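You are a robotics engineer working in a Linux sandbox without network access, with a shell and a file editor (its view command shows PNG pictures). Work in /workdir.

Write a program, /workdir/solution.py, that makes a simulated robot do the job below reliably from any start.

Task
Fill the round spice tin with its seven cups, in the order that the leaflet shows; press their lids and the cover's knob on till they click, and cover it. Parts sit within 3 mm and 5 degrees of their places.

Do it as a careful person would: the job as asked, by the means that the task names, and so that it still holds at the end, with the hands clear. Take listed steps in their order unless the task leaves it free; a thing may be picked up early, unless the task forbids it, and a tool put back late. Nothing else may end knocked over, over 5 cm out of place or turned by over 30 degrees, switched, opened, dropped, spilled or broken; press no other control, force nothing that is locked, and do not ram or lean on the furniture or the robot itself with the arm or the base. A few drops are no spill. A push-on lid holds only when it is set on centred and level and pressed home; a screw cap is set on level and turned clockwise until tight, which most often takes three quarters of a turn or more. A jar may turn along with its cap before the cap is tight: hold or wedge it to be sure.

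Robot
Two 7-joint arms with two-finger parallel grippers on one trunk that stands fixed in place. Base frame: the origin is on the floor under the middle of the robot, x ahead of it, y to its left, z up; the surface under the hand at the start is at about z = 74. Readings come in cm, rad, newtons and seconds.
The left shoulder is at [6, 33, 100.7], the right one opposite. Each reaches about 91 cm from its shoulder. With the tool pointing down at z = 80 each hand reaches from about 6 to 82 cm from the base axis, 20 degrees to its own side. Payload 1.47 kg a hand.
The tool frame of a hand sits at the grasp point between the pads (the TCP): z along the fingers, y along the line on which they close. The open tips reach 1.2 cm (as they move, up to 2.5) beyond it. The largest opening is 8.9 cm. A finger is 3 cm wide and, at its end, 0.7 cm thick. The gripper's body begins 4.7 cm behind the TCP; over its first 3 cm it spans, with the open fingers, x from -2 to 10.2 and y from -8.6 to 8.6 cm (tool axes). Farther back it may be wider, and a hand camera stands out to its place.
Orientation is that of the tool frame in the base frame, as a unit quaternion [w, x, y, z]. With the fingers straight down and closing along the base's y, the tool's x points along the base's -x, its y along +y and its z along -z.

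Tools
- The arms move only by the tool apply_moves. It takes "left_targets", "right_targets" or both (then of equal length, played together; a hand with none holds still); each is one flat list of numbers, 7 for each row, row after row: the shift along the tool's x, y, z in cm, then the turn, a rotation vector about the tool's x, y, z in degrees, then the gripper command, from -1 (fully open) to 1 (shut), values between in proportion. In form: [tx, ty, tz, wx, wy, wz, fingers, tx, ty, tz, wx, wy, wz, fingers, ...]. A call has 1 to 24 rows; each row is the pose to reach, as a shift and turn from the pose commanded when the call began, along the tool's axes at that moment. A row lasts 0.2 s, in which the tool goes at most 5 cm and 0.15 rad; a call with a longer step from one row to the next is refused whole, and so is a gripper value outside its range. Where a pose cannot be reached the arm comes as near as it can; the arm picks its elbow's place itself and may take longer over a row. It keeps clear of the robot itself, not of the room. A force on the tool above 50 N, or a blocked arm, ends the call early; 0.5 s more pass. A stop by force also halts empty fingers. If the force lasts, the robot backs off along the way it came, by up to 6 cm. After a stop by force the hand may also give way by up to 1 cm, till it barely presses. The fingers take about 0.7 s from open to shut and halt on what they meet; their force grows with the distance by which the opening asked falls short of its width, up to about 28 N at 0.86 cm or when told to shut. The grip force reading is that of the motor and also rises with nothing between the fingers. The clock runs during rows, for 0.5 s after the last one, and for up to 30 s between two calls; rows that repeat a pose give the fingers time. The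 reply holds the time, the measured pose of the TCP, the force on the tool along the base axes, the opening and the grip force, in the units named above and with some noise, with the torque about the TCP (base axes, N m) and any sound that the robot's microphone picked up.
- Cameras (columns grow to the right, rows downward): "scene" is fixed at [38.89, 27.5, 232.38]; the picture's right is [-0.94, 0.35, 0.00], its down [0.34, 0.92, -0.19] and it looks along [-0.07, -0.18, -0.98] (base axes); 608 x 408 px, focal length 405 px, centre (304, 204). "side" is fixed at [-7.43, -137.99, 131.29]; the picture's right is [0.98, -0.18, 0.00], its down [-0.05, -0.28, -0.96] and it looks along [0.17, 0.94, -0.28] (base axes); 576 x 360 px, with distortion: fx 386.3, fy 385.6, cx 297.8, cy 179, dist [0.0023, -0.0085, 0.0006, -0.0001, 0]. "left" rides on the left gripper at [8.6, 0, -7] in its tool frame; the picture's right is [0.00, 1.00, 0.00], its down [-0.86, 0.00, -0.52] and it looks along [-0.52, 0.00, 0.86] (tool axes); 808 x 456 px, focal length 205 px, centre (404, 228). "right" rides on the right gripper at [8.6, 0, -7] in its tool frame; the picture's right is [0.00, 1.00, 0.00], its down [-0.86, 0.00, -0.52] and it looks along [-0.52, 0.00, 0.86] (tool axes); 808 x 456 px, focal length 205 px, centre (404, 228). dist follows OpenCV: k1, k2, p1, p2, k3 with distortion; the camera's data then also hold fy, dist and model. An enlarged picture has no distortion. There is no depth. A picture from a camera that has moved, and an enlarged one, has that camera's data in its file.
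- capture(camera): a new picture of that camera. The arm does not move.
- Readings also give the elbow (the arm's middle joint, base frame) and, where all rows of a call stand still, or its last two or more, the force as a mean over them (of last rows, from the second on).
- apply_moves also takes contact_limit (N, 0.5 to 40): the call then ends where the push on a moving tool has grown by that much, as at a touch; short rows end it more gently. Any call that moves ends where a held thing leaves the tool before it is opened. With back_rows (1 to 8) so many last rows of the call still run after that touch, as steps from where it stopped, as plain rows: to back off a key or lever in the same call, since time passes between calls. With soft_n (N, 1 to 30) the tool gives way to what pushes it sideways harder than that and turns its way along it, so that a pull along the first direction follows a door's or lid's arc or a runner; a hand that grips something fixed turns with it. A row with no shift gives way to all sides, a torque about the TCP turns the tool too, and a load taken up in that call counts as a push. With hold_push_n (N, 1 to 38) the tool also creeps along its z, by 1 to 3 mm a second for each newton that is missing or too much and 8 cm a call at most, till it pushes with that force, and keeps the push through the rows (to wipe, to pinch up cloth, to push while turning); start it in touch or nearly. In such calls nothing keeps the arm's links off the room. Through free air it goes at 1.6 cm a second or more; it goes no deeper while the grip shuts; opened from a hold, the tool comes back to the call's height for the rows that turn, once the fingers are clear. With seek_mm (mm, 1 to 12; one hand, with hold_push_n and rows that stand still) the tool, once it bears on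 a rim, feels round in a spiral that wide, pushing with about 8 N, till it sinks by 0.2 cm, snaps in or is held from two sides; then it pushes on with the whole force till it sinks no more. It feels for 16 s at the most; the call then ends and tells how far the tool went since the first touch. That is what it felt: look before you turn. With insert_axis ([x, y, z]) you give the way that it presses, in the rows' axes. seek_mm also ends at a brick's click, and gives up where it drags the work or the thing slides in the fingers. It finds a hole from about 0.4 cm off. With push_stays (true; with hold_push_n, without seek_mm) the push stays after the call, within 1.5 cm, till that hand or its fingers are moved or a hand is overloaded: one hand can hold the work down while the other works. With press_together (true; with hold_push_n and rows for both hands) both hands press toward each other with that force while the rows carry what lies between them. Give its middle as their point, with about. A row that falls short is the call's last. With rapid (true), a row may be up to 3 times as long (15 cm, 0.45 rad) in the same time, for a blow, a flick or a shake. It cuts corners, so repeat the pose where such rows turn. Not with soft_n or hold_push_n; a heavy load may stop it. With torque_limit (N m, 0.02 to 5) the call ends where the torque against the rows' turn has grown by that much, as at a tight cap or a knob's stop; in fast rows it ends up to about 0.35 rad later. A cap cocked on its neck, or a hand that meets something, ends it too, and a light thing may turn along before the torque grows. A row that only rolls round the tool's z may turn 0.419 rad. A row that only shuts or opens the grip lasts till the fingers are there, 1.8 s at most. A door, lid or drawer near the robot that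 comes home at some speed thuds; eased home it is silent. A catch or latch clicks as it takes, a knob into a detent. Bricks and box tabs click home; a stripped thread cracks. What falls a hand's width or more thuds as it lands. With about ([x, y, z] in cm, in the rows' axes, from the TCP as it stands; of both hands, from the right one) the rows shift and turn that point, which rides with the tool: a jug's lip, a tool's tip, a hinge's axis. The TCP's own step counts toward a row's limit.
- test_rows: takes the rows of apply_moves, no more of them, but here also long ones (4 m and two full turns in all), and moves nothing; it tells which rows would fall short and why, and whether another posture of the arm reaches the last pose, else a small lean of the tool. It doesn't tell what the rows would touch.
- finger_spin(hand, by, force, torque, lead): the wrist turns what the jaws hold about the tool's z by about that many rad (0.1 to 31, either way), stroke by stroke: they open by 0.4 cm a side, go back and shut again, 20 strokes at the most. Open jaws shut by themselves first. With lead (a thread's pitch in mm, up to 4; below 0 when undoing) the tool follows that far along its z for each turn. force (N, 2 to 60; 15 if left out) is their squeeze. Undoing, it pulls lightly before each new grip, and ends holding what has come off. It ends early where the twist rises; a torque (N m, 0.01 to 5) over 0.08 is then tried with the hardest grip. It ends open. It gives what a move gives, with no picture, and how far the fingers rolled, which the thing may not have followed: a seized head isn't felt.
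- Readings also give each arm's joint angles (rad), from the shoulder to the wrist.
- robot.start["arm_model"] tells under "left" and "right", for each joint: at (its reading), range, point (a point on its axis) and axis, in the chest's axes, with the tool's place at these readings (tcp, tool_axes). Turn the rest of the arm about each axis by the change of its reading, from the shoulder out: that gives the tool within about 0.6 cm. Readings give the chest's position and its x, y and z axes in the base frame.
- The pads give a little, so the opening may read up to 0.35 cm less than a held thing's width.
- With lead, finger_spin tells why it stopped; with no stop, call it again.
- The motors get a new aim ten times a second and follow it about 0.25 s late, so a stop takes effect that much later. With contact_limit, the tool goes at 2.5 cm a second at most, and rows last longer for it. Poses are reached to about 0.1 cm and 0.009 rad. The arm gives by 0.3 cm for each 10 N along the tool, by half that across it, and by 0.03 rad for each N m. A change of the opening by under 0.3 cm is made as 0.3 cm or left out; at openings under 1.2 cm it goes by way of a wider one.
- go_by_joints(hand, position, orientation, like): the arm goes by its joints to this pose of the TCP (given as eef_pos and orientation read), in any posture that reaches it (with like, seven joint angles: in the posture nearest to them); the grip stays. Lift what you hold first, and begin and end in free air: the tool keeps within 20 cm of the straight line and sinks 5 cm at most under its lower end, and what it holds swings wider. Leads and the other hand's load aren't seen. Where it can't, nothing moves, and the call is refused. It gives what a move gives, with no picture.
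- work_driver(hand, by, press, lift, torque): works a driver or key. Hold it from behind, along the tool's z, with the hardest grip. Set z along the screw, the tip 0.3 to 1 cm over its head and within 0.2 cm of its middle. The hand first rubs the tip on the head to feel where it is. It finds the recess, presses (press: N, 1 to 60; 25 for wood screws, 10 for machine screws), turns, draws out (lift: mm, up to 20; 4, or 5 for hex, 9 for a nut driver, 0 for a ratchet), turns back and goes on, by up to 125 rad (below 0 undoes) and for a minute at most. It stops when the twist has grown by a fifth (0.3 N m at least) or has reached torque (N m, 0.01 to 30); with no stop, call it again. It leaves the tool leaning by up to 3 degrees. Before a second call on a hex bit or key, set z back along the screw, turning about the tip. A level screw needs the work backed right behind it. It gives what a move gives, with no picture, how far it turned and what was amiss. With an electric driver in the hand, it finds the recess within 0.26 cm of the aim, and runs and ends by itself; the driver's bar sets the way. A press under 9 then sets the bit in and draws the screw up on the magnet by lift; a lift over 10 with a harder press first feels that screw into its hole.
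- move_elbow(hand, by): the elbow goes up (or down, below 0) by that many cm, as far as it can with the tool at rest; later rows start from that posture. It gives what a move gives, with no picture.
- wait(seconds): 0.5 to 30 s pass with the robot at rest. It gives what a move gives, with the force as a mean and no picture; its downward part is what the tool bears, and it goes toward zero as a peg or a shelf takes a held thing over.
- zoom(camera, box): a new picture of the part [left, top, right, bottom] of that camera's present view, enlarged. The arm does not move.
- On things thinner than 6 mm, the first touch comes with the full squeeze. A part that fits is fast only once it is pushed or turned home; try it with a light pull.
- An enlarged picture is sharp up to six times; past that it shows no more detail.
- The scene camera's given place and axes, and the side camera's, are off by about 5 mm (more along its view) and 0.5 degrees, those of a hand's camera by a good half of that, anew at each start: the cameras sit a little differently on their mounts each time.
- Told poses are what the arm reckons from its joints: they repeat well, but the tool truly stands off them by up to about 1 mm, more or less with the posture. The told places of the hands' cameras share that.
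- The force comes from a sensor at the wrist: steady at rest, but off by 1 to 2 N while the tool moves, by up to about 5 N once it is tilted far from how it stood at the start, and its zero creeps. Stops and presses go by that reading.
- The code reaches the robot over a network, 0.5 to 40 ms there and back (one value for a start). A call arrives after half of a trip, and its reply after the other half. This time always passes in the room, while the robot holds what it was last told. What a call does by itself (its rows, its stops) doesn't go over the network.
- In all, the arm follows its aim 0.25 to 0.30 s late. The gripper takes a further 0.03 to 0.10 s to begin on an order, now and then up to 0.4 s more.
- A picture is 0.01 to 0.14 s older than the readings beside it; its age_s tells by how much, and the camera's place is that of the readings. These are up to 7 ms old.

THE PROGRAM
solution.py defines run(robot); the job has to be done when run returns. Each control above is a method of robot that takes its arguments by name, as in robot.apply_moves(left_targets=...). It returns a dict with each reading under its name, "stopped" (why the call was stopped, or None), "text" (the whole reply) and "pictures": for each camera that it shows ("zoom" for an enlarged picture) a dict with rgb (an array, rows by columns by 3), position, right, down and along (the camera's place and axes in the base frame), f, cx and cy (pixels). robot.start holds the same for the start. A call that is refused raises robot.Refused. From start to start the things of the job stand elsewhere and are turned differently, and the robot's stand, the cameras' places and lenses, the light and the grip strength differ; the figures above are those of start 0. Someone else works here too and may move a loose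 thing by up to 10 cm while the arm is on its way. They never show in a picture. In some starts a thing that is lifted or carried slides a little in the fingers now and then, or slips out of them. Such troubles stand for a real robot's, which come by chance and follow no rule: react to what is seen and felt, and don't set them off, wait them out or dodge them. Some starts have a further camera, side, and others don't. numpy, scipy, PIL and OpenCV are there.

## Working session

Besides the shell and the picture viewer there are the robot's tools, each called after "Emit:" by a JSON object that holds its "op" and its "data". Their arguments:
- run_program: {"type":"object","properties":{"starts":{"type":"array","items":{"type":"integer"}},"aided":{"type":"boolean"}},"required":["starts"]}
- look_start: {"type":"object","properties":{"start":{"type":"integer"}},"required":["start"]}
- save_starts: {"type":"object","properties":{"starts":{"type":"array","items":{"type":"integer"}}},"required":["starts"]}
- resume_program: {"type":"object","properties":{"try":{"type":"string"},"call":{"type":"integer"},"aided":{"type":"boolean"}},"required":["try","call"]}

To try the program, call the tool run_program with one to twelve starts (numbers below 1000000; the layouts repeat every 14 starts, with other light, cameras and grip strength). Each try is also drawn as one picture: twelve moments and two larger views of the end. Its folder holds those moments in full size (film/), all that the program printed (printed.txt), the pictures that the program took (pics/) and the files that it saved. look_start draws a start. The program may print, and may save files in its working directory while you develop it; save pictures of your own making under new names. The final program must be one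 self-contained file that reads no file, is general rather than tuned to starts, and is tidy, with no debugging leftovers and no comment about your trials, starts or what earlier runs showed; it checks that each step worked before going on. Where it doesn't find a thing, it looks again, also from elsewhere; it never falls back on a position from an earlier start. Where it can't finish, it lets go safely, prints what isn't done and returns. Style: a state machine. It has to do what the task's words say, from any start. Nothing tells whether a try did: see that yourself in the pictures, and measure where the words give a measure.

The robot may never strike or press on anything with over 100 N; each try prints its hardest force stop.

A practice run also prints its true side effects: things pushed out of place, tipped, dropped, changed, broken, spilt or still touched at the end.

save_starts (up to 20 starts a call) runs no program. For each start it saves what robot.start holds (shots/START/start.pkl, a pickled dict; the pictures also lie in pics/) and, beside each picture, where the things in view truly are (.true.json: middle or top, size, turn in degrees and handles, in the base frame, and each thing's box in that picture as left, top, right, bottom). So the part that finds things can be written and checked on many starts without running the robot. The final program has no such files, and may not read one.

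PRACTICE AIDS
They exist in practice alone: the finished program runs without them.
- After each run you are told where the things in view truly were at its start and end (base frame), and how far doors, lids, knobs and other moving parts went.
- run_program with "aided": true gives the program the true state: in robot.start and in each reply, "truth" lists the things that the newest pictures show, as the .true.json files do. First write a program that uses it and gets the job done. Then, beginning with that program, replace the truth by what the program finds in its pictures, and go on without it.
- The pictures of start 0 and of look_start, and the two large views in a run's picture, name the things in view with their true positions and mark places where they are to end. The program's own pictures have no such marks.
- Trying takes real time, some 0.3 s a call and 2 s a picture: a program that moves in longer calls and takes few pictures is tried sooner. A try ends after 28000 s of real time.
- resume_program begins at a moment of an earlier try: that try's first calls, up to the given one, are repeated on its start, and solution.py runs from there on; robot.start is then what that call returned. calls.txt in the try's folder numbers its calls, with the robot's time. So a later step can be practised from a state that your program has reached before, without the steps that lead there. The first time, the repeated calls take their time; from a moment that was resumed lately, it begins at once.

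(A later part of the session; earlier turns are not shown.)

View /workdir/tmp/a.png

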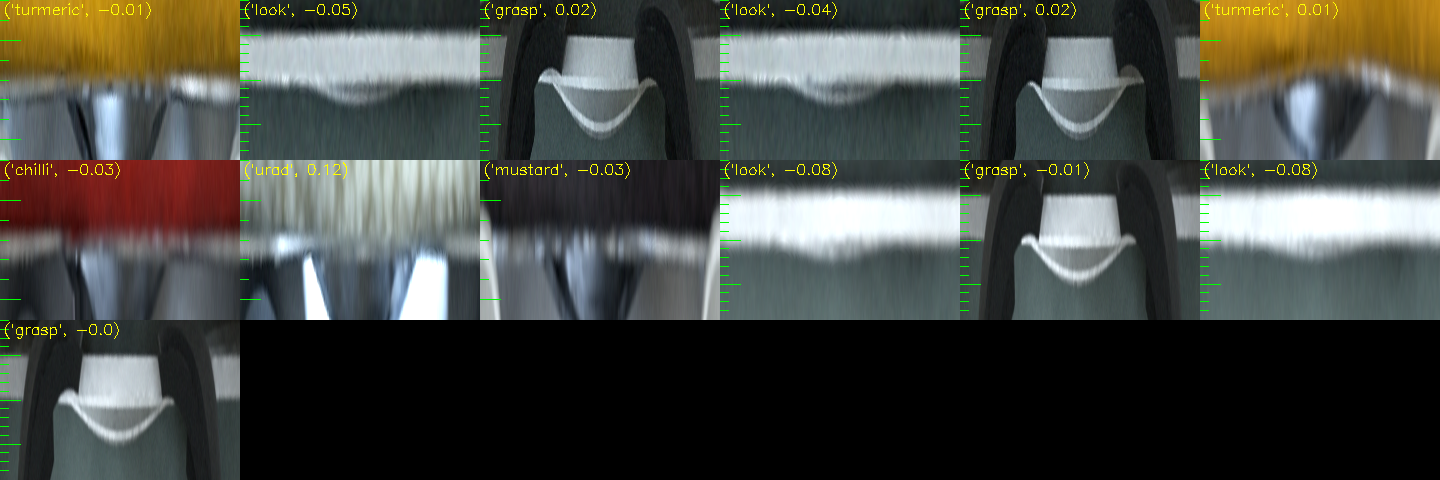

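```bash
cd /workdir; wc -l src/p*.py tmp/tail.py; cat src/p1_head.py src/p3_arm.py src/p4_view.py
```

```text
  132 src/p1_head.py
   94 src/p2_chain.py
   85 src/p3_arm.py
  182 src/p4_view.py
  195 src/p5_scene.py
  162 src/p6_plan.py
  274 src/p7_job.py
   45 tmp/tail.py
 1169 total
"""Fill the spice tin as its leaflet shows, press the lids and the knob home, and cover the tin.

Lengths are in cm, forces in N, and angles in degrees unless they are joint angles.
"""
from collections import Counter, namedtuple
from dataclasses import dataclass

import cv2
import numpy as np
from scipy.ndimage import gaussian_filter1d
from scipy.optimize import least_squares, linear_sum_assignment
from scipy.spatial.transform import Rotation

TABLE = 74.0
WORK_AREA = np.array([[22.0, -60.0], [102.0, 78.0]])
MOUNT_SPREAD = np.array([0.3, 0.3, 0.3, 0.006, 0.006, 0.006])
UP = np.array([0.0, 0.0, 1.0])
FULLY_OPEN = 8.88

# The tint of each spice: brightness, red over green and blue over green, as logarithms against the table's.
SPICES = {
    "turmeric": (0.1, 0.43, -1.44),
    "mustard": (-0.6, 0.19, 0.08),
    "urad": (0.7, 0.14, -0.07),
    "chilli": (-0.25, 1.27, -0.12),
    "cumin": (-0.1, 0.38, -0.37),
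    "cardamom": (0.05, -0.12, -0.56),
    "masoor": (0.15, 0.77, -0.54),
}
TINTS = {"table": (-0.1, 0.0, 0.0), "white": (0.8, 0.11, 0.02), "black": (-0.4, 0.1, 0.06), **SPICES}

# The circle by which each kind of thing is found: its radius, its height over the thing's foot,
# and whether the picture grows brighter (1), darker (-1) or either (0) on crossing it outward.
Ring = namedtuple("Ring", "radius height contrast")
RINGS = {
    "cup": Ring(2.27, 3.92, 0),
    "lid": Ring(1.9, 0.95, 1),
    "knob": Ring(1.4, 2.6, 0),
    "cover": Ring(9.85, 1.15, -1),
    "tin": Ring(9.65, 6.55, -1),
}
# The circles that make up each kind's outline from close by.
OUTLINES = {
    "cup": [RINGS["cup"]],
    "lid": [RINGS["lid"]],
    "knob": [Ring(1.15, 2.7, 1), Ring(1.4, 2.35, 1), Ring(1.4, 1.2, 1), Ring(1.03, 0, 1)],
    "cover": [RINGS["cover"]],
    "tin": [RINGS["tin"]],
}
WELL = Ring(2.5, 2.1, 0)
WELL_PITCH = 6.18

# The leaflet: turmeric goes in the middle, then the others go round it clockwise from the back left.
# Each has the bearing of its well from the middle of the tin.
LEAFLET = {"turmeric": None, "mustard": 30, "urad": -30, "chilli": -90, "cumin": -150, "cardamom": 150, "masoor": 90}

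# Each kind as upright cylinders (radius, top).
BODIES = {
    "cup": [(2.3, 4.0)],
    "lid": [(2.55, 0.95), (0.65, 2.0)],
    "knob": [(1.4, 2.7)],
    "cover": [(10.1, 1.35), (0.4, 2.3)],
    "tin": [(9.65, 2.1)],
}

# How each kind is held: its width there, the room added for the open fingers, the height that no corner of a
# finger may pass, and the lowest and highest that the finger tips may be at its axis. Heights are over its foot.
Hold = namedtuple("Hold", "width room floor low high")
HOLDS = {
    "cup": Hold(4.6, 1.1, 1.5, 2.5, 2.6),
    "lid": Hold(1.3, 1.4, 1.05, 1.05, 1.3),
    "knob": Hold(2.8, 1.4, 0.4, 0.9, 1.3),
    "cover": Hold(2.8, 1.4, 1.75, 2.0, 2.6),
    "top": Hold(0.0, 0.0, 0.0, 0.0, 0.1),
}

# How each kind goes on what takes it: the heights of its foot, over the other's, where it begins to enter
# and where it is home, the play between them, and whether it clicks.
Fit = namedtuple("Fit", "entry home play clicks")
FITS = {
    "cup": Fit(2.1, 0.4, 0.2, False),
    "lid": Fit(4.0, 3.3, 0.1, True),
    "knob": Fit(2.3, 1.35, 0.1, True),
    "cover": Fit(6.55, 5.5, 0.15, False),
}
CARRY_HEIGHT = TABLE + 9.5
RELEASE_ROOM = 0.6
HARDEST_PRESS = 40.0

# The parts of a hand camera's picture that are used: clear of the fingers, all before the gripper's body,
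# and round what the fingers hold.
FAR_BOX, WIDE_BOX, CLOSE_BOX = [167, 0, 641, 268], [107, 0, 701, 335], [244, 140, 564, 320]


class Trouble(Exception):
    """A step did not go as it should."""


def unit(angle):
    """Level unit vectors (x, y) for directions in degrees."""
    angle = np.radians(angle)
    return np.stack([np.cos(angle), np.sin(angle)], -1)


def bearing(vector):
    return np.degrees(np.arctan2(vector[..., 1], vector[..., 0]))


def wrap(angle, period=360.0):
    return (angle + period / 2) % period - period / 2


def length(vector):
    return np.linalg.norm(vector, axis=-1)


def at_height(xy, z):
    xy = np.asarray(xy, float)[..., :2]
    return np.concatenate([xy, np.broadcast_to(z, xy.shape[:-1])[..., None]], -1)


def attitude(yaw, lean):
    """Tool axes: the camera stands out toward yaw, and the fingers lean that way from straight down."""
    yaw, lean = np.broadcast_arrays(np.radians(yaw), np.radians(lean))
    cy, sy, cl, sl = np.cos(yaw), np.sin(yaw), np.cos(lean), np.sin(lean)
    rows = [[cy * cl, sy, cy * sl], [sy * cl, -cy, sy * sl], [sl, 0 * sl, -cl]]
    return np.moveaxis(np.array(rows), (0, 1), (-2, -1))



def yaw_and_lean(rot):
    return bearing(rot[:2, 1]) + 90, bearing(np.array([-rot[2, 2], rot[2, 0]]))

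class Arm(Chain):
    """One arm with its gripper and camera. A pose is (x, y, z, yaw, lean)."""

    def __init__(self, robot, side):
        super().__init__(robot.start, side)
        self.robot, self.name = robot, side
        self.mount_error, self.table_tint, self.clicked = np.zeros(6), None, False
        self.rest_pose = np.array([28, 33 * self.side, 106, 0, 0])
        self.read(robot.start)
        self.opening = self.width
        self.aim, self.aim_rot = self.pos, self.rot
        self.yaw, self.lean = yaw_and_lean(self.rot)

    @property
    def pose(self):
        return np.r_[self.aim, self.yaw, self.lean]

    @property
    def resting(self):
        return length(self.pose - self.rest_pose) < 1

    def read(self, reply):
        w, x, y, z = reply[self.name + "_orientation"]
        self.pos, self.rot = np.array(reply[self.name + "_eef_pos"]), Rotation.from_quat([x, y, z, w]).as_matrix()
        self.force = np.array(reply[self.name + "_ft_force"])
        self.width = reply[self.name + "_grip_width"]
        self.joints = np.array(reply[self.name + "_joint angles"])
        self.clicked |= any(sound in str(reply.get("heard")) for sound in ("snap", "click"))

    def settle(self, reply):
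        """Take in a reply. After a stop the robot's aim is the pose that it got to."""
        self.read(reply)
        if reply["stopped"] or "out of reach" in reply["text"]:
            self.aim, self.aim_rot = self.pos, self.rot
            return False
        return True

    def go(self, pose):
        """Go to a pose by the joints."""
        pos, (yaw, lean) = np.array(pose[:3], float), pose[3:]
        x, y, z, w = Rotation.from_matrix(attitude(yaw, lean)).as_quat()
        try:
            reply = self.robot.go_by_joints(hand=self.name, position=pos.tolist(), orientation=[w, x, y, z],
                                            like=self.solve(pose)[0][0].tolist())
        except self.robot.Refused as refusal:
            raise Trouble(f"the {self.name} arm cannot go there: {refusal}")
        self.aim, self.aim_rot, self.yaw, self.lean = pos, attitude(yaw, lean), yaw, lean
        if not self.settle(reply):
            self.yaw, self.lean = yaw_and_lean(self.rot)
            raise Trouble(f"the {self.name} arm was {reply['stopped']}")

    def follow(self, poses):
        """Travel through free air along close-set poses."""
        joints, _ = self.solve(poses)
        joints[0] = self.joints
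        for stop in self.stages(poses, joints):
            self.go(poses[stop])

    def move(self, pos=None, opening=None, step=2.0, rest=0, **options):
        """Move in a straight line with the attitude kept. Returns whether the move ran to its end."""
        pos = self.aim if pos is None else np.array(pos, float)
        self.opening = self.opening if opening is None else opening
        fingers = np.clip(1 - 2 * self.opening / FULLY_OPEN, -1, 1)
        for goal in np.linspace(self.aim, pos, int(length(pos - self.aim) / step / 23) + 2)[1:]:
            rot = attitude(self.yaw, self.lean)
            turn = Rotation.from_matrix(self.aim_rot.T @ rot).as_rotvec(degrees=True)
            count = int(min(24 - rest, max(length(goal - self.aim) / step, length(turn) / 6) + 1))
            shares = np.minimum(1, np.arange(1, count + rest + 1) / count)
            rows = np.c_[np.outer(shares, np.r_[(goal - self.aim) @ self.aim_rot, turn]), np.full(len(shares), fingers)]
            reply = self.robot.apply_moves(**{self.name + "_targets": rows.ravel().tolist()}, **options)
            self.aim, self.aim_rot = goal, rot
            if not self.settle(reply):
                return False
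        return True

    def lower(self, z, step):
        """Go straight down to a height, or until the tool touches something twice at one height."""
        while True:
            before = self.pos[2]
            if self.move(at_height(self.aim, z), step=step, contact_limit=3) or self.pos[2] > before - 0.1:
                return

    def look(self, box):
        return View(self.robot.zoom(camera=self.name, box=box)["pictures"]["zoom"], self)

# ---------------------------------------------------------------------------------------------
# Pictures

SPOKES = 72


def circle(centre, radius, count):
    """Points on level circles round a centre (x, y, z); the last two axes are (angle, xyz)."""
    spokes = at_height(unit(np.arange(count) * 360 / count), 0.0)
    return np.asarray(centre)[..., None, :] + np.asarray(radius)[..., None, None] * spokes


def level_grid(low, high, cell, z):
    x, y = np.meshgrid(np.arange(low[0], high[0], cell), np.arange(low[1], high[1], cell), indexing="ij")
    return at_height(np.stack([x, y], -1), z)


def likeness(tints, name):
    """How like the named tint these are: 0 to 1."""
    tint = np.array(TINTS[name])
    spread = np.r_[0.5, [0.055 + 0.12 * length(tint[1:])] * 2]
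    return np.exp(-0.5 * (((tints - tint) / spread) ** 2).sum(-1) ** 2 / 2)


class Sighting(namedtuple("Sighting", "kind name pixel score view")):
    """A thing on the table as one picture shows it."""

    @property
    def xy(self):
        return self.view.cast(self.pixel, TABLE + RINGS[self.kind].height)[:2]


class View:
    """A hand camera's picture. Its place takes in what is known of the error of the camera's mount."""

    def __init__(self, picture, arm):
        self.arm = arm
        self.told_place = np.array(picture["position"])
        self.told_axes = Rotation.from_matrix(np.array([picture["right"], picture["down"], picture["along"]]).T).as_matrix()
        self.focal, self.centre = picture["f"], np.array([picture["cx"], picture["cy"]]) - 0.5
        self.colour = np.log(cv2.GaussianBlur(np.float32(picture["rgb"]), (0, 0), 0.7) + 8)
        self.size = np.array(self.colour.shape[1::-1])
        red, green, blue = cv2.split(self.colour)
        chroma = cv2.GaussianBlur(cv2.merge([red - green, blue - green]), (0, 0), 1.3)
        self.tints = np.dstack([self.colour.mean(2), chroma])

    def frame(self):
        error = self.arm.mount_error
        return self.told_place + self.told_axes @ error[:3], self.told_axes @ cv2.Rodrigues(error[3:])[0]

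    def project(self, points):
        place, axes = self.frame()
        local = (points - place) @ axes
        return self.centre + self.focal * local[..., :2] / np.maximum(local[..., 2:], 0.01)

    def cast(self, pixels, z):
        """Where the rays of these pixels meet the level z."""
        place, axes = self.frame()
        rays = at_height((pixels - self.centre) / self.focal, 1.0) @ axes.T
        return place + rays * ((z - place[2]) / np.minimum(rays[..., 2], -0.01))[..., None]

    def shows(self, points, margin=3):
        pixels = self.project(points)
        return ((pixels > margin) & (pixels < self.size - margin)).all(-1)

    def slant(self, point):
        """How far from straight down the camera looks at a point, as a slope."""
        return length((point - self.told_place)[:2]) / (self.told_place - point)[2]

    def sample(self, points, image):
        """The image's values at a two-dimensional array of points."""
        pixels = np.clip(self.project(points), -10, 2000).astype(np.float32)
        return cv2.remap(image, pixels, None, cv2.INTER_LINEAR, borderMode=cv2.BORDER_REPLICATE)

    def tint(self, centre, radii):
        """The tints, against the table's, on circles round a point: (radius, angle, tint)."""
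        return self.sample(circle(centre, np.array(radii), 36), self.tints) - self.arm.table_tint

    def round_spots(self, ring, low, high):
        """The points between two corners round which the picture's edges run in a circle like this ring."""
        cell = 0.15 if ring.radius < 5 else 0.3
        z = TABLE + ring.height
        corners = self.cast(self.size * [[0, 0], [0, 1], [1, 0], [1, 1]], z)[:, :2]
        low = np.maximum(low, corners.min(0)) - ring.radius
        high = np.minimum(high, corners.max(0)) + ring.radius
        if (high - low).min() < 2 * ring.radius:
            return []
        grid = level_grid(low, high, cell, z)
        colour = self.sample(grid, self.colour)
        dx, dy = (cv2.Sobel(colour, cv2.CV_32F, *order, scale=1 / 8) for order in ((0, 1), (1, 0)))
        xx, yy, xy = (cv2.GaussianBlur(t.mean(2), (0, 0), 0.8) for t in (dx * dx, dy * dy, dx * dy))
        weight = np.float32(self.shows(grid)) / (xx + yy + 0.035 ** 2)
        span = np.arange(-int(ring.radius / cell) - 3, int(ring.radius / cell) + 4)
        spokes = span[:, None] + 1j * span
        band = np.exp(-0.5 * ((abs(spokes) - ring.radius / cell) / 0.8) ** 2)
        kernel = band / band.sum() * np.exp(2j * np.angle(spokes))
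        roundness = (cv2.filter2D((xx - yy) * weight, -1, np.float32(kernel.real))
                     + cv2.filter2D(2 * xy * weight, -1, np.float32(kernel.imag)))
        return grid[(roundness > 0.35) & (roundness == cv2.dilate(roundness, np.ones((9, 9))))]

    def edge(self, centre, ring, band, covers=()):
        """The pixels of the strongest edge within a band round a circle, spoke by spoke, but for the spokes
        where one of some other circles (centre, radius) covers it."""
        step = length(centre - self.told_place) / self.focal / 3
        points = circle(centre, ring.radius + np.arange(-band, band, step), SPOKES)
        slope = gaussian_filter1d(self.sample(points, self.colour), 2.5, axis=0, order=1, mode="nearest")
        strength = ring.contrast * slope.mean(2) if ring.contrast else length(slope) / 1.7
        best = strength.argmax(0), np.arange(SPOKES)
        good = (best[0] > 1) & (best[0] < len(points) - 2) & (strength[best] > 0.008) & self.shows(points).all(0)
        for other, radius in covers:
            good &= length(self.cast(self.project(circle(centre, ring.radius, SPOKES)), other[2]) - other) > radius - 0.005
        return self.project(points[best][good])

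    def outline(self, centre, ring):
        """How much of a circle lies on an edge that runs along it: 0 to 1."""
        points = circle(centre, ring.radius + np.array([-0.2, 0, 0.2]), 48)
        shades = self.sample(points, self.colour)
        across, along = length(np.diff(shades, axis=0)).max(0), length(shades[1] - np.roll(shades[1], 1, 0))
        return (across / (across + along + 0.15) * self.shows(points[1])).mean()

    def fit(self, foot, rings, bands=(0.45, 0.2), firmness=0.2):
        """Refine where a thing is from the edges of its outline: its foot, and the share of the outline found.
        The firmer the fit, the less the foot may leave the given height to suit the thing's size in the picture."""
        eye = self.frame()[0]
        start, share = np.array(foot, float), 0.0
        for band in bands:
            covers = [(foot + ring.height * UP, ring.radius) for ring in rings]
            edges = [self.edge(foot + ring.height * UP, ring, band, covers) for ring in rings]
            slopes = (self.cast(np.vstack(edges), eye[2] - 1) - eye)[:, :2]
            radii, heights, _ = np.repeat(rings, [len(edge) for edge in edges], 0).T
            if len(slopes) < 12:
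                return start, 0.0

            def misfit(guess):
                scale = (eye[2] - start[2]) / (eye[2] - guess[2])
                points = eye[:2] + slopes * (eye[2] - guess[2] - heights)[:, None]
                return np.r_[(length(points - guess[:2]) - radii) * scale, firmness * radii.max() * (scale - 1)]

            result = least_squares(misfit, foot, loss="cauchy", f_scale=band / 4, xtol=1e-6)
            foot, share = result.x, (abs(result.fun[:-1]) < 0.1).sum() / SPOKES
        return foot, share

    def standing(self, foot, rings, bands=(0.45, 0.2)):
        """Like fit, for a thing whose height is known. Also tells how far its radius seems to be off."""
        found, share = self.fit(foot, rings, bands)
        eye, (radius, height, _) = self.frame()[0], rings[0]
        centre = self.cast(self.project(found + height * UP), foot[2] + height)
        return at_height(centre, foot[2]), share, radius * (found[2] - foot[2]) / (eye[2] - found[2] - height)

    def appraise(self, kind, centre):
        """What a round spot shows, if it is of this kind, and how much it looks the part: 0 to 1."""
        if kind == "cup":
            inside, outside = self.tint(centre, [0.5, 1.0, 1.4, 1.8]), self.tint(centre, [2.8, 3.0])
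            scores = {name: likeness(inside, name).mean() - likeness(outside, name).mean() for name in SPICES}
            return max(scores.items(), key=lambda item: item[1])
        if kind == "lid":
            window, ring, outside = (likeness(self.tint(centre, r), "white") for r in ([1.5], [2.15], [3.4]))
            return kind, ring.mean() - 0.35 * window.mean() - 0.7 * outside.mean()
        if kind == "knob":
            inside, outside = self.tint(centre, [0.2, 0.6, 1.0]), self.tint(centre, [2.0])
            return kind, likeness(inside, "black").mean() * min(1, 1.6 * likeness(outside, "table").mean())
        inside = self.tint(centre, np.linspace(2, 8, 25))
        steel = ((inside[..., 0] > -0.1) & (abs(inside[..., 1] - 0.07) < 0.15)).mean()
        plain = np.exp(-(np.abs(np.diff(inside[..., 0], axis=0)).mean() / 0.03) ** 2)
        return kind, steel * (plain if kind == "cover" else 1 - plain)

    def sightings(self, kinds, low=WORK_AREA[0], high=WORK_AREA[1]):
        """The things of these kinds that the picture shows on the table."""
        found = []
        for kind in kinds:
            ring = RINGS[kind]
            for spot in self.round_spots(ring, low, high):
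                if self.appraise(kind, spot)[1] > 0.2:
                    foot, share, excess = self.standing(at_height(spot, TABLE), [ring])
                    centre = foot + ring.height * UP
                    name, score = self.appraise(kind, centre)
                    score *= min(1, 0.4 + share) * np.exp(-(excess / 0.3) ** 2)
                    if score > 0.25:
                        found.append(Sighting(kind, name, self.project(centre), score, self))
        return found
```

```bash
cd /workdir; cat src/p5_scene.py
```

```text
# ---------------------------------------------------------------------------------------------
# What is on the table

def table_tint(views):
    """The tint of the table, which fills most of the work area, in one camera's pictures."""
    grid = level_grid([32, -40], [80, 40], 0.5, TABLE)
    return np.median(np.vstack([view.sample(grid, view.tints)[view.shows(grid)] for view in views]), 0)


def group(sightings, tolerance):
    """Sightings grouped by the thing that they show, as (score, sightings), the surest first."""
    groups = []
    for sighting in sorted(sightings, key=lambda s: -s.score):
        for members in groups:
            if members[0].name == sighting.name and length(middle(members) - sighting.xy) < tolerance:
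                if all(s.view is not sighting.view for s in members):
                    members.append(sighting)
                break
        else:
            groups.append([sighting])
    return sorted(((sum(s.score for s in members[:3]), members) for members in groups), key=lambda g: -g[0])


def middle(sightings):
    return np.average([s.xy for s in sightings], axis=0, weights=[s.score for s in sightings])


def choose(sightings, wanted, tolerance, least):
    """The surest groups of sightings that fit a list of names, with no two things in one place."""
    chosen, wanted = [], list(wanted)
    for score, members in group(sightings, tolerance):
        apart = all(length(middle(members) - middle(other)) > RINGS[members[0].kind].radius + RINGS[other[0].kind].radius
                    for other in chosen)
        if score > least and apart and members[0].name in wanted:
            wanted.remove(members[0].name)
            chosen.append(members)
    return chosen


def calibrate(arms, groups):
    """Find the errors of the cameras' mounts that make the sightings of each thing agree."""

    def misfit(errors):
        for arm, error in zip(arms, errors.reshape(-1, 6)):
            arm.mount_error = error * MOUNT_SPREAD
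        scatter = []
        for members in groups:
            places, weights = np.array([s.xy for s in members]), np.array([s.score for s in members])
            scatter.append((places - np.average(places, 0, weights)) * weights[:, None] / 0.05)
        return np.r_[np.vstack(scatter).ravel(), errors]

    result = least_squares(misfit, np.zeros(6 * len(arms)), loss="soft_l1")
    misfit(result.x)
    return result


@dataclass(eq=False)
class Thing:
    kind: str
    name: str
    foot: np.ndarray        # the middle of its underside
    base: "Thing" = None    # what it has been set on or in
    fast: bool = False      # whether it has clicked there
    yaw: float = 0.0        # how it is turned, if that shows

    @property
    def xy(self):
        return self.foot[:2]

    @property
    def top(self):
        return self.foot + BODIES[self.kind][-1][1] * UP


class Scene:
    """The things of the job, and a height map of everything else."""

    CELL = 0.4
    LEVELS = np.array([0, 1.5, 3, 4.5, 6, 7.5, 9, 10.5, 12, 14, 17])

    def __init__(self, things, views):
        self.things = things
        self.tin, self.cover = self.named("tin"), self.named("cover")
        grid = level_grid(*WORK_AREA, self.CELL, TABLE)
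        free = np.zeros((len(self.LEVELS), *grid.shape[:2]), bool)
        for view in views:
            mask = self.open_table(view)
            for level, height in enumerate(self.LEVELS):
                points = grid + height * UP
                free[level] |= (view.sample(points, mask) > 200) & view.shows(points)
        bare = cv2.morphologyEx(np.uint8(free[0]), cv2.MORPH_CLOSE, np.ones((3, 3)))
        self.bare = self.CELL * cv2.distanceTransform(bare, cv2.DIST_L2, 5)
        before_table = np.cumsum(self.bare > 2, 0) == 0
        free[0] = (bare > 0) | before_table & (grid[..., 0] < 38) & (abs(grid[..., 1]) < 42)
        self.room = np.array([self.CELL * cv2.distanceTransform(np.uint8(layer), cv2.DIST_L2, 5) - self.CELL
                              for layer in np.logical_or.accumulate(free)])

    def named(self, name):
        return next(thing for thing in self.things if thing.name == name)

    def carried_by(self, base):
        return [thing for thing in self.things if thing.base is base]

    def open_table(self, view):
        """A mask of the picture: where it shows bare table or a thing of the job."""
        tints = cv2.GaussianBlur(view.tints, (0, 0), 1.2) - view.arm.table_tint
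        table = (length(tints[..., 1:]) < 0.06) & (tints[..., 0] < 0.5) & (tints[..., 0] > -1.1)
        mask = cv2.morphologyEx(np.uint8(table) * 255, cv2.MORPH_OPEN, np.ones((5, 5)))
        for thing in self.things:
            radius, top = BODIES[thing.kind][0][0] + 0.8, max(RINGS[thing.kind].height, BODIES[thing.kind][0][1])
            outline = circle(thing.foot + np.outer([0, top], UP), radius, 24).reshape(-1, 3)
            if view.shows(outline, -60).any():
                cv2.fillConvexPoly(mask, cv2.convexHull(np.int32(np.clip(view.project(outline), -5000, 5000))), 255)
        return mask

    def cells(self, points):
        index = np.int32((points[..., :2] - WORK_AREA[0]) / self.CELL + 0.5)
        return tuple(np.moveaxis(np.clip(index, 0, np.array(self.bare.shape) - 1), -1, 0))

    def clearance(self, points, radii, ignore=()):
        """For each set of balls (the last axis but one), the gap to the nearest obstacle."""
        z = points[..., 2] - radii
        level = np.maximum(np.searchsorted(self.LEVELS, z - TABLE - 0.3) - 1, 0)
        gap = self.room[(level, *self.cells(points))] - radii
        for thing in self.things:
            if thing in ignore:
                continue
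            out, over = length(points[..., :2] - thing.xy), points[..., 2] - thing.foot[2]
            faces = [(out - radius, over - top) for radius, top in BODIES[thing.kind]]
            if thing.kind == "tin":
                faces.append((abs(out - RINGS["tin"].radius + 0.1) - 0.1, over - RINGS["tin"].height))
            for beside, above in faces:
                apart = np.hypot(np.maximum(beside, 0), np.maximum(above, 0)) + np.minimum(np.maximum(beside, above), 0)
                gap = np.minimum(gap, apart - radii)
        return gap.min(-1)

    def well(self, spice, xy=None, yaw=None):
        xy, yaw = self.tin.xy if xy is None else xy, self.tin.yaw if yaw is None else yaw
        return xy if LEAFLET[spice] is None else xy + WELL_PITCH * unit(yaw + LEAFLET[spice])

    def seat(self, thing, base):
        """Where a thing's foot is when it is home on its base."""
        return np.r_[self.well(thing.name) if thing.kind == "cup" else base.xy, base.foot[2] + FITS[thing.kind].home]

    def shift(self, thing, xy):
        """Note a thing's new place; what it carries goes with it."""
        thing.foot = at_height(xy, thing.foot[2])
        for part in self.carried_by(thing):
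            self.shift(part, self.seat(part, thing))

    def tin_circles(self):
        """For each spice, the circle that shows on top of its place: (spice, height, ring)."""
        for spice in LEAFLET:
            cup = self.named(spice)
            top = (self.carried_by(cup) or [cup])[0]
            ring = RINGS[top.kind] if cup.base else WELL
            yield spice, (top.foot[2] if cup.base else TABLE) + ring.height, ring

    def measure_tin(self, view):
        """Find the tin's place and turn from its rim and its wells. Returns whether the picture bore them out."""
        rim, share, _ = view.standing(self.tin.foot, OUTLINES["tin"], (0.8, 0.3))
        if share < 0.3:
            return False
        circles, yaws = list(self.tin_circles()), self.tin.yaw + np.arange(-30, 30, 1.5)
        match = [sum(view.outline(at_height(self.well(spice, rim[:2], yaw), z), ring) for spice, z, ring in circles)
                 for yaw in yaws]
        yaw = yaws[np.argmax(match)]
        for band in (0.35, 0.25):
            edges = {spice: (view.cast(view.edge(at_height(self.well(spice, rim[:2], yaw), z), ring, band), z)[:, :2], ring)
                     for spice, z, ring in circles}
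            result = least_squares(lambda a: np.concatenate([length(points - self.well(spice, rim[:2], a[0])) - ring.radius
                                                             for spice, (points, ring) in edges.items()] + [[0.0]]),
                                   [yaw], loss="cauchy", f_scale=0.1)
            yaw = result.x[0]
        if (abs(result.fun) < 0.15).sum() < 80:
            return False
        self.tin.yaw = yaw
        self.shift(self.tin, rim)
        return True


    def measure(self, thing, view):
        """Measure a thing anew in a picture from close by. Returns how far that is from where it was thought to be."""
        before = thing.xy
        if thing is self.tin:
            found = self.measure_tin(view)
        else:
            foot, share, excess = view.standing(thing.foot, OUTLINES[thing.kind], (0.8, 0.35, 0.2))
            found = share > 0.25 and abs(excess) < 0.25
            if found:
                self.shift(thing, foot)
        if not found:
            raise Trouble(f"the {thing.name} is not to be seen where it was")
        return length(thing.xy - before)
```

```bash
cd /workdir; cat src/p7_job.py tmp/tail.py
```

```text
# ---------------------------------------------------------------------------------------------
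# The job

# The poses from which the left hand looks over the table; the right hand's mirror them. The second tour is
# for when the first has missed something.
TOURS = (
    [(50, 18, 112, -140, 0), (52, 27, 110, -80, 0), (42, 25, 108, 0, 10), (60, 26, 108, 20, 20), (62, 10, 108, -15, 28),
     (46, 6, 96, 0, 0), (54, 10, 96, -150, 0)],
    [(40, 8, 112, -60, 0), (40, 22, 110, 60, 10), (56, 20, 108, 50, 20), (64, 22, 104, -20, 30), (66, 0, 104, -50, 28)],
)
PATIENCE = 6


class Job:
    """A state machine: each state does one step, checks it, and returns the state to follow.

    survey > choose > look > grasp > carry > aim > set_down > release > check > choose ... > finish
             choose > press > check

    A step that goes wrong leads to recover, which puts down what is held and starts from a new survey.
    """

    def __init__(self, robot):
        self.arms = [Arm(robot, "left"), Arm(robot, "right")]
        self.planner = Planner(self.arms)
        kinds = [("cup", spice) for spice in LEAFLET] + [(kind, kind) for kind in ["lid"] * 7 + ["knob", "cover", "tin"]]
        self.things = [Thing(kind, name, np.zeros(3)) for kind, name in kinds]
        self.scene = self.arm = self.thing = self.base = self.plan = None
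        self.grip = None    # from the TCP to the foot of the held thing, in the tool's frame

    def run(self):
        state, troubles = self.begin, 0
        while state:
            try:
                state = state()
            except Trouble as trouble:
                print(f"In {state.__name__}: {trouble}.")
                troubles += 1
                state = None if state == self.give_up else self.recover if troubles < PATIENCE else self.give_up
        left = [thing.name for thing in self.things[:-1] if not thing.base or FITS[thing.kind].clicks and not thing.fast]
        print("Not done: " + ", ".join(left) + "." if left else "The tin is filled and covered.")

    # Helpers

    def travel(self, arm, goal):
        """Take an arm through free air to a pose, with the other arm out of the way."""
        other = self.planner.other(arm)
        if not other.resting and goal is not arm.rest_pose:
            self.travel(other, other.rest_pose)
        held = self.thing if self.grip is not None and arm is self.arm else None
        poses = self.planner.route(arm, arm.pose, goal, arm.width, held, self.grip)
        if poses is None:
            raise Trouble(f"no clear way for the {arm.name} arm")
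        arm.follow(poses)

    def park(self):
        for arm in self.arms:
            if not arm.resting:
                self.travel(arm, arm.rest_pose)

    def rise(self):
        """Go straight up until the finger tips, and what they hold, are at the height for carrying."""
        arm = self.arm
        lowest = self.held_foot() if self.grip is not None else arm.pos + finger_tip(arm.width) * arm.rot[:, 2] - 1.3 * UP
        if lowest[2] < CARRY_HEIGHT - 0.3 and not arm.move(arm.aim + (CARRY_HEIGHT - lowest[2]) * UP):
            raise Trouble("the hand was stopped on its way up")

    def let_go(self):
        if self.arm.opening == 0:
            self.arm.move(opening=self.arm.width + RELEASE_ROOM)
        self.grip = None
        self.rise()

    def held_foot(self):
        return self.arm.pos + self.arm.rot @ self.grip

    def check_grip(self):
        if abs(self.arm.width - HOLDS[self.thing.kind].width + 0.06) > 0.35:
            raise Trouble(f"the fingers do not hold the {self.thing.name}")

    def goal(self):
        return self.scene.seat(self.thing, self.base) if self.plan.spot is None else self.plan.spot

    # States

    def begin(self):
        """Turn the hands so that their cameras face outward."""
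        for self.arm in self.arms:
            self.arm.go([38, 22 * self.arm.side, 108, 0, 0])
        return self.survey

    def survey(self):
        """Look over the table with both hands, and find whatever has not been put in place yet."""
        loose = [thing for thing in self.things if not thing.base]
        names, views = [thing.name for thing in loose], []
        for tour in TOURS:
            for arm in self.arms:
                self.arm = arm
                for pose in tour:
                    self.travel(arm, np.array(pose) * [1, arm.side, 1, arm.side, 1])
                    if arm.opening < FULLY_OPEN - 0.5:
                        arm.move(opening=FULLY_OPEN)
                    views.append(arm.look(FAR_BOX))
                if arm.table_tint is None:
                    arm.table_tint = table_tint([view for view in views if view.arm is arm])
            sightings = [sighting for view in views for sighting in view.sightings(RINGS)]
            for tolerance in (1.6, 0.5) if self.scene is None else ():
                calibrate(self.arms, [g for g in choose(sightings, names, tolerance, 1.0) if g[0].kind in ("cup", "lid")])
            groups = choose(sightings, names, 0.7, 1.0)
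            if len(groups) == len(names):
                break
        else:
            missing = Counter(names) - Counter(members[0].name for members in groups)
            raise Trouble("cannot find the " + ", ".join(missing))
        for members in groups:
            thing = next(thing for thing in loose if thing.name == members[0].name)
            loose.remove(thing)
            thing.foot = at_height(middle(members), TABLE)
        self.scene = self.planner.scene = Scene(self.things, views)
        if not any(self.scene.measure_tin(view) for view in sorted(views, key=lambda view: view.slant(self.scene.tin.foot))):
            raise Trouble("cannot make out the tin's wells")
        return self.choose

    def choose(self):
        """Pick the next part: the cups in the leaflet's order, then each lid, the knob, and the cover."""
        scene = self.scene
        cups, knob = [scene.named(spice) for spice in LEAFLET], scene.named("knob")
        for self.thing in self.things:
            if self.thing.base and FITS[self.thing.kind].clicks and not self.thing.fast:
                return self.press
        lids = [thing for thing in self.things if thing.kind == "lid" and not thing.base]
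        steps = [(cup, scene.tin) for cup in cups] + list(zip(lids, (cup for cup in cups if not scene.carried_by(cup))))
        for self.thing, self.base in steps + [(knob, scene.cover), (scene.cover, scene.tin)]:
            if not self.thing.base:
                self.plan = self.planner.transfer(self.thing, scene.seat(self.thing, self.base))
                self.arm = self.plan.arm
                return self.look
        return self.finish

    def look(self):
        """Measure the part from close by. The cover will hide the tin, so the tin is measured beforehand."""
        thing, arm = self.thing, self.arm
        if thing is self.scene.cover:
            self.travel(arm, lookout(self.plan.place, self.goal()))
            self.scene.measure(self.base, arm.look(WIDE_BOX))
        self.travel(arm, lookout(self.plan.pick, thing.foot))
        return self.choose if self.scene.measure(thing, arm.look(WIDE_BOX)) > 0.8 else self.grasp

    def grasp(self):
        thing, arm, hold = self.thing, self.arm, HOLDS[self.thing.kind]
        pick = grasp_poses(hold, thing.foot, arm.yaw, arm.lean)[0]
        arm.move(raised(pick, thing.foot)[:3], opening=hold.width + hold.room, rest=3)
        arm.lower(pick[2], 0.3)
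        if arm.pos[2] > pick[2] + 0.3:
            raise Trouble(f"something is in the way of the fingers at the {thing.name}")
        if self.scene.measure(thing, arm.look(WIDE_BOX if thing is self.scene.cover else CLOSE_BOX)) > 0.5:
            raise Trouble(f"the {thing.name} is not between the fingers")
        arm.move(grasp_poses(hold, thing.foot, arm.yaw, arm.lean)[0, :3], step=0.2, contact_limit=4)
        arm.move(opening=0)
        self.check_grip()
        self.grip = (thing.foot - arm.pos) @ arm.rot * [1, 0, 1]
        self.rise()
        return self.carry

    def carry(self):
        self.travel(self.arm, lookout(self.plan.place, self.goal()))
        self.check_grip()
        return self.aim

    def aim(self):
        """Measure what takes the part, and how the part now lies in the fingers."""
        thing, arm = self.thing, self.arm
        view = arm.look(WIDE_BOX)
        if self.plan.spot is None and thing is not self.scene.cover and self.scene.measure(self.base, view) > 0.8:
            raise Trouble(f"the {self.base.name} has moved")
        if thing is not self.scene.cover:
            view = arm.look(CLOSE_BOX)
        foot, share = view.fit(self.held_foot(), OUTLINES[thing.kind], firmness=3)
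        if share < 0.2:
            raise Trouble(f"cannot make out the {thing.name} in the fingers")
        self.grip = (foot - arm.pos) @ arm.rot
        return self.set_down

    def set_down(self):
        """Lower the part to its place. If it rests on a rim, feel for the place round about."""
        arm, fit, goal = self.arm, FITS[self.thing.kind], self.goal()
        depth = fit.entry - fit.home if self.plan.spot is None else 0.8
        seated = goal - attitude(arm.yaw, arm.lean) @ self.grip
        arm.move(at_height(seated, arm.aim[2]))
        arm.lower(seated[2] + depth + 0.5, 0.3)
        for offset in feeling_pattern(1.3 * fit.play):
            if arm.pos[2] > seated[2] + depth + 0.9:
                break
            arm.move(at_height(seated[:2] + offset, seated[2] + depth + 0.35), step=0.2, contact_limit=4)
            arm.lower(seated[2] - 0.5, 0.12)
            self.check_grip()
            if arm.pos[2] < seated[2] + depth / 2:
                return self.release
            arm.move(at_height(arm.aim, seated[2] + depth + 0.35))
        raise Trouble(f"the {self.thing.name} does not go into its place")

    def release(self):
        thing, arm = self.thing, self.arm
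        thing.foot = at_height(self.held_foot(), self.goal()[2])
        thing.base = self.base if self.plan.spot is None else None
        self.let_go()
        arm.move(lookout(self.plan.place, thing.foot)[:3])
        return self.check

    def check(self):
        thing = self.thing
        self.scene.measure(thing, self.arm.look(WIDE_BOX))
        if thing.base and length(thing.xy - self.scene.seat(thing, thing.base)[:2]) > 0.45:
            raise Trouble(f"the {thing.name} is not in its place")
        return self.choose

    def press(self):
        """Push on the part's top with shut fingers, harder and harder, until it clicks."""
        thing = self.thing
        self.arm, pose = self.planner.press_stance(thing)
        arm = self.arm
        self.travel(arm, lookout(pose, thing.top))
        self.scene.measure(thing, arm.look(WIDE_BOX))
        pose = grasp_poses(HOLDS["top"], thing.top, arm.yaw, arm.lean)[0]
        arm.move(raised(pose, thing.top)[:3], opening=0, rest=5)
        arm.lower(pose[2] + 0.8, 0.3)
        arm.move(rest=3)
        idle, arm.clicked = arm.force, False
        arm.lower(pose[2] - 0.6, 0.12)
        touch, push = arm.pos, np.zeros(3)
        if abs(touch[2] - pose[2]) > 0.45:
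            raise Trouble(f"the top of the {thing.name} is not at its height")
        while not arm.clicked and push[2] < HARDEST_PRESS and arm.pos[2] > touch[2] - 0.8:
            if not arm.move(arm.aim + np.r_[0.025 * push[:2], -0.3], step=0.15, rest=2):
                break
            push = arm.force - idle
        arm.move(touch + 0.2 * UP, step=0.3)
        self.rise()
        if not arm.clicked:
            raise Trouble(f"the {thing.name} did not click")
        thing.fast = True
        arm.move(lookout(pose, thing.top)[:3], opening=4)
        return self.check

    def finish(self):
        self.park()

    def recover(self):
        """Put back what is still held, and draw the hand up."""
        arm = self.arm
        if self.grip is not None and arm.width > HOLDS[self.thing.kind].width / 2:
            self.rise()
            self.travel(arm, raised(self.plan.pick, self.thing.foot))
            arm.lower(self.plan.pick[2] - 0.8, 0.2)
            if arm.pos[2] > self.plan.pick[2] + 1.5:
                raise Trouble(f"the {self.thing.name} cannot be put back")
        self.let_go()
        return self.survey

    def give_up(self):
        if self.grip is not None:
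            self.arm.lower(self.arm.pos[2] - self.held_foot()[2] + TABLE - 0.5, 0.2)
        self.let_go()
        self.park()


def feeling_pattern(step):
    """Offsets from the middle outward, in rings."""
    return np.vstack([[0, 0], step * unit(np.arange(6) * 60), 2 * step * unit(np.arange(12) * 30)])


def run(robot):
    Job(robot).run()


# ---- debugging tail
import pickle,time as _time
np.set_printoptions(precision=2,suppress=True,linewidth=200)
class Spy:
    def __init__(s,robot):
        s.r=robot;s.start=robot.start;s.Refused=robot.Refused;s.pics=[];s.log=open('log.txt','w');s.n=0;s.job=None;s.state='';s.truth=robot.start.get('truth');s.clock=0
    def __getattr__(s,name):
        f=getattr(s.r,name)
        def call(**kw):
            s.n+=1;r=f(**kw);j=s.job
            if name=='zoom':
                a=next(a for a in j.arms if a.name==kw['camera']);p=dict(r['pictures']['zoom'])
                p['rgb']=cv2.imencode('.png',p['rgb'])[1]
                s.pics.append(dict(p,call=s.n,arm=a.name,pos=a.pos,rot=a.rot,lean=a.lean,yaw=a.yaw,state=s.state,box=kw['box'],truth=r.get('truth'),mount=a.mount_error.copy(),tint=a.table_tint,
                    thing=j.things.index(j.thing) if j.thing else None,base=j.things.index(j.base) if j.base else None,grip=j.grip,
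                    things=[(t.kind,t.name,t.foot.copy(),j.things.index(t.base) if t.base else None,t.fast,t.yaw) for t in j.things]))
                print(s.n,'zoom',kw['camera'],kw['box'],file=s.log)
            else:
                h=kw.get('hand') or ('left' if 'left_targets' in kw else 'right');s.clock=r['clock']
                print(s.n,r['clock'],name[:5],h[0],r[h+'_eef_pos'],'f',r[h+'_ft_force'],'tq',r[h+'_wrist_torque'],'w',r[h+'_grip_width'],'q',np.round(r[h+'_joint angles'],1) if name[0]=='g' else '',(r['stopped'] or '')[:75],r.get('heard') or '','OUT' if 'out of reach' in r['text'] else '',file=s.log)
                if r.get('heard') and r.get('heard')!='snap': print(s.n,'heard',r['heard'])
            s.log.flush();return r
        return call
def _wrap(job,spy,name):
    f=getattr(job,name)
    def g():
        spy.state=name;t=job.thing
        print('==',name,t and t.name,t and t.foot,file=spy.log)
        try: return f()
        except Trouble as e:
            print('!!',e,file=spy.log);print(f'[call {spy.n}]',end=' ');raise
    g.__name__=name;setattr(job,name,g)
_settle=Arm.settle
def settle(self,reply):
    a=self.aim;r=_settle(self,reply);print('      miss',self.pos-a,Rotation.from_matrix(self.rot@attitude(self.yaw,self.lean).T).as_rotvec(degrees=True),file=self.robot.log);return r
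Arm.settle=settle
def run(robot):
    spy=Spy(robot);job=Job(spy);spy.job=job
    for n in 'begin survey choose look grasp carry aim set_down release check press finish recover give_up'.split(): _wrap(job,spy,n)
    try: job.run()
    except SystemExit: pass
    finally:
        pickle.dump(spy.pics,open('pics.pkl','wb'));spy.log.close();print('calls',spy.n,'clock',spy.clock)
```

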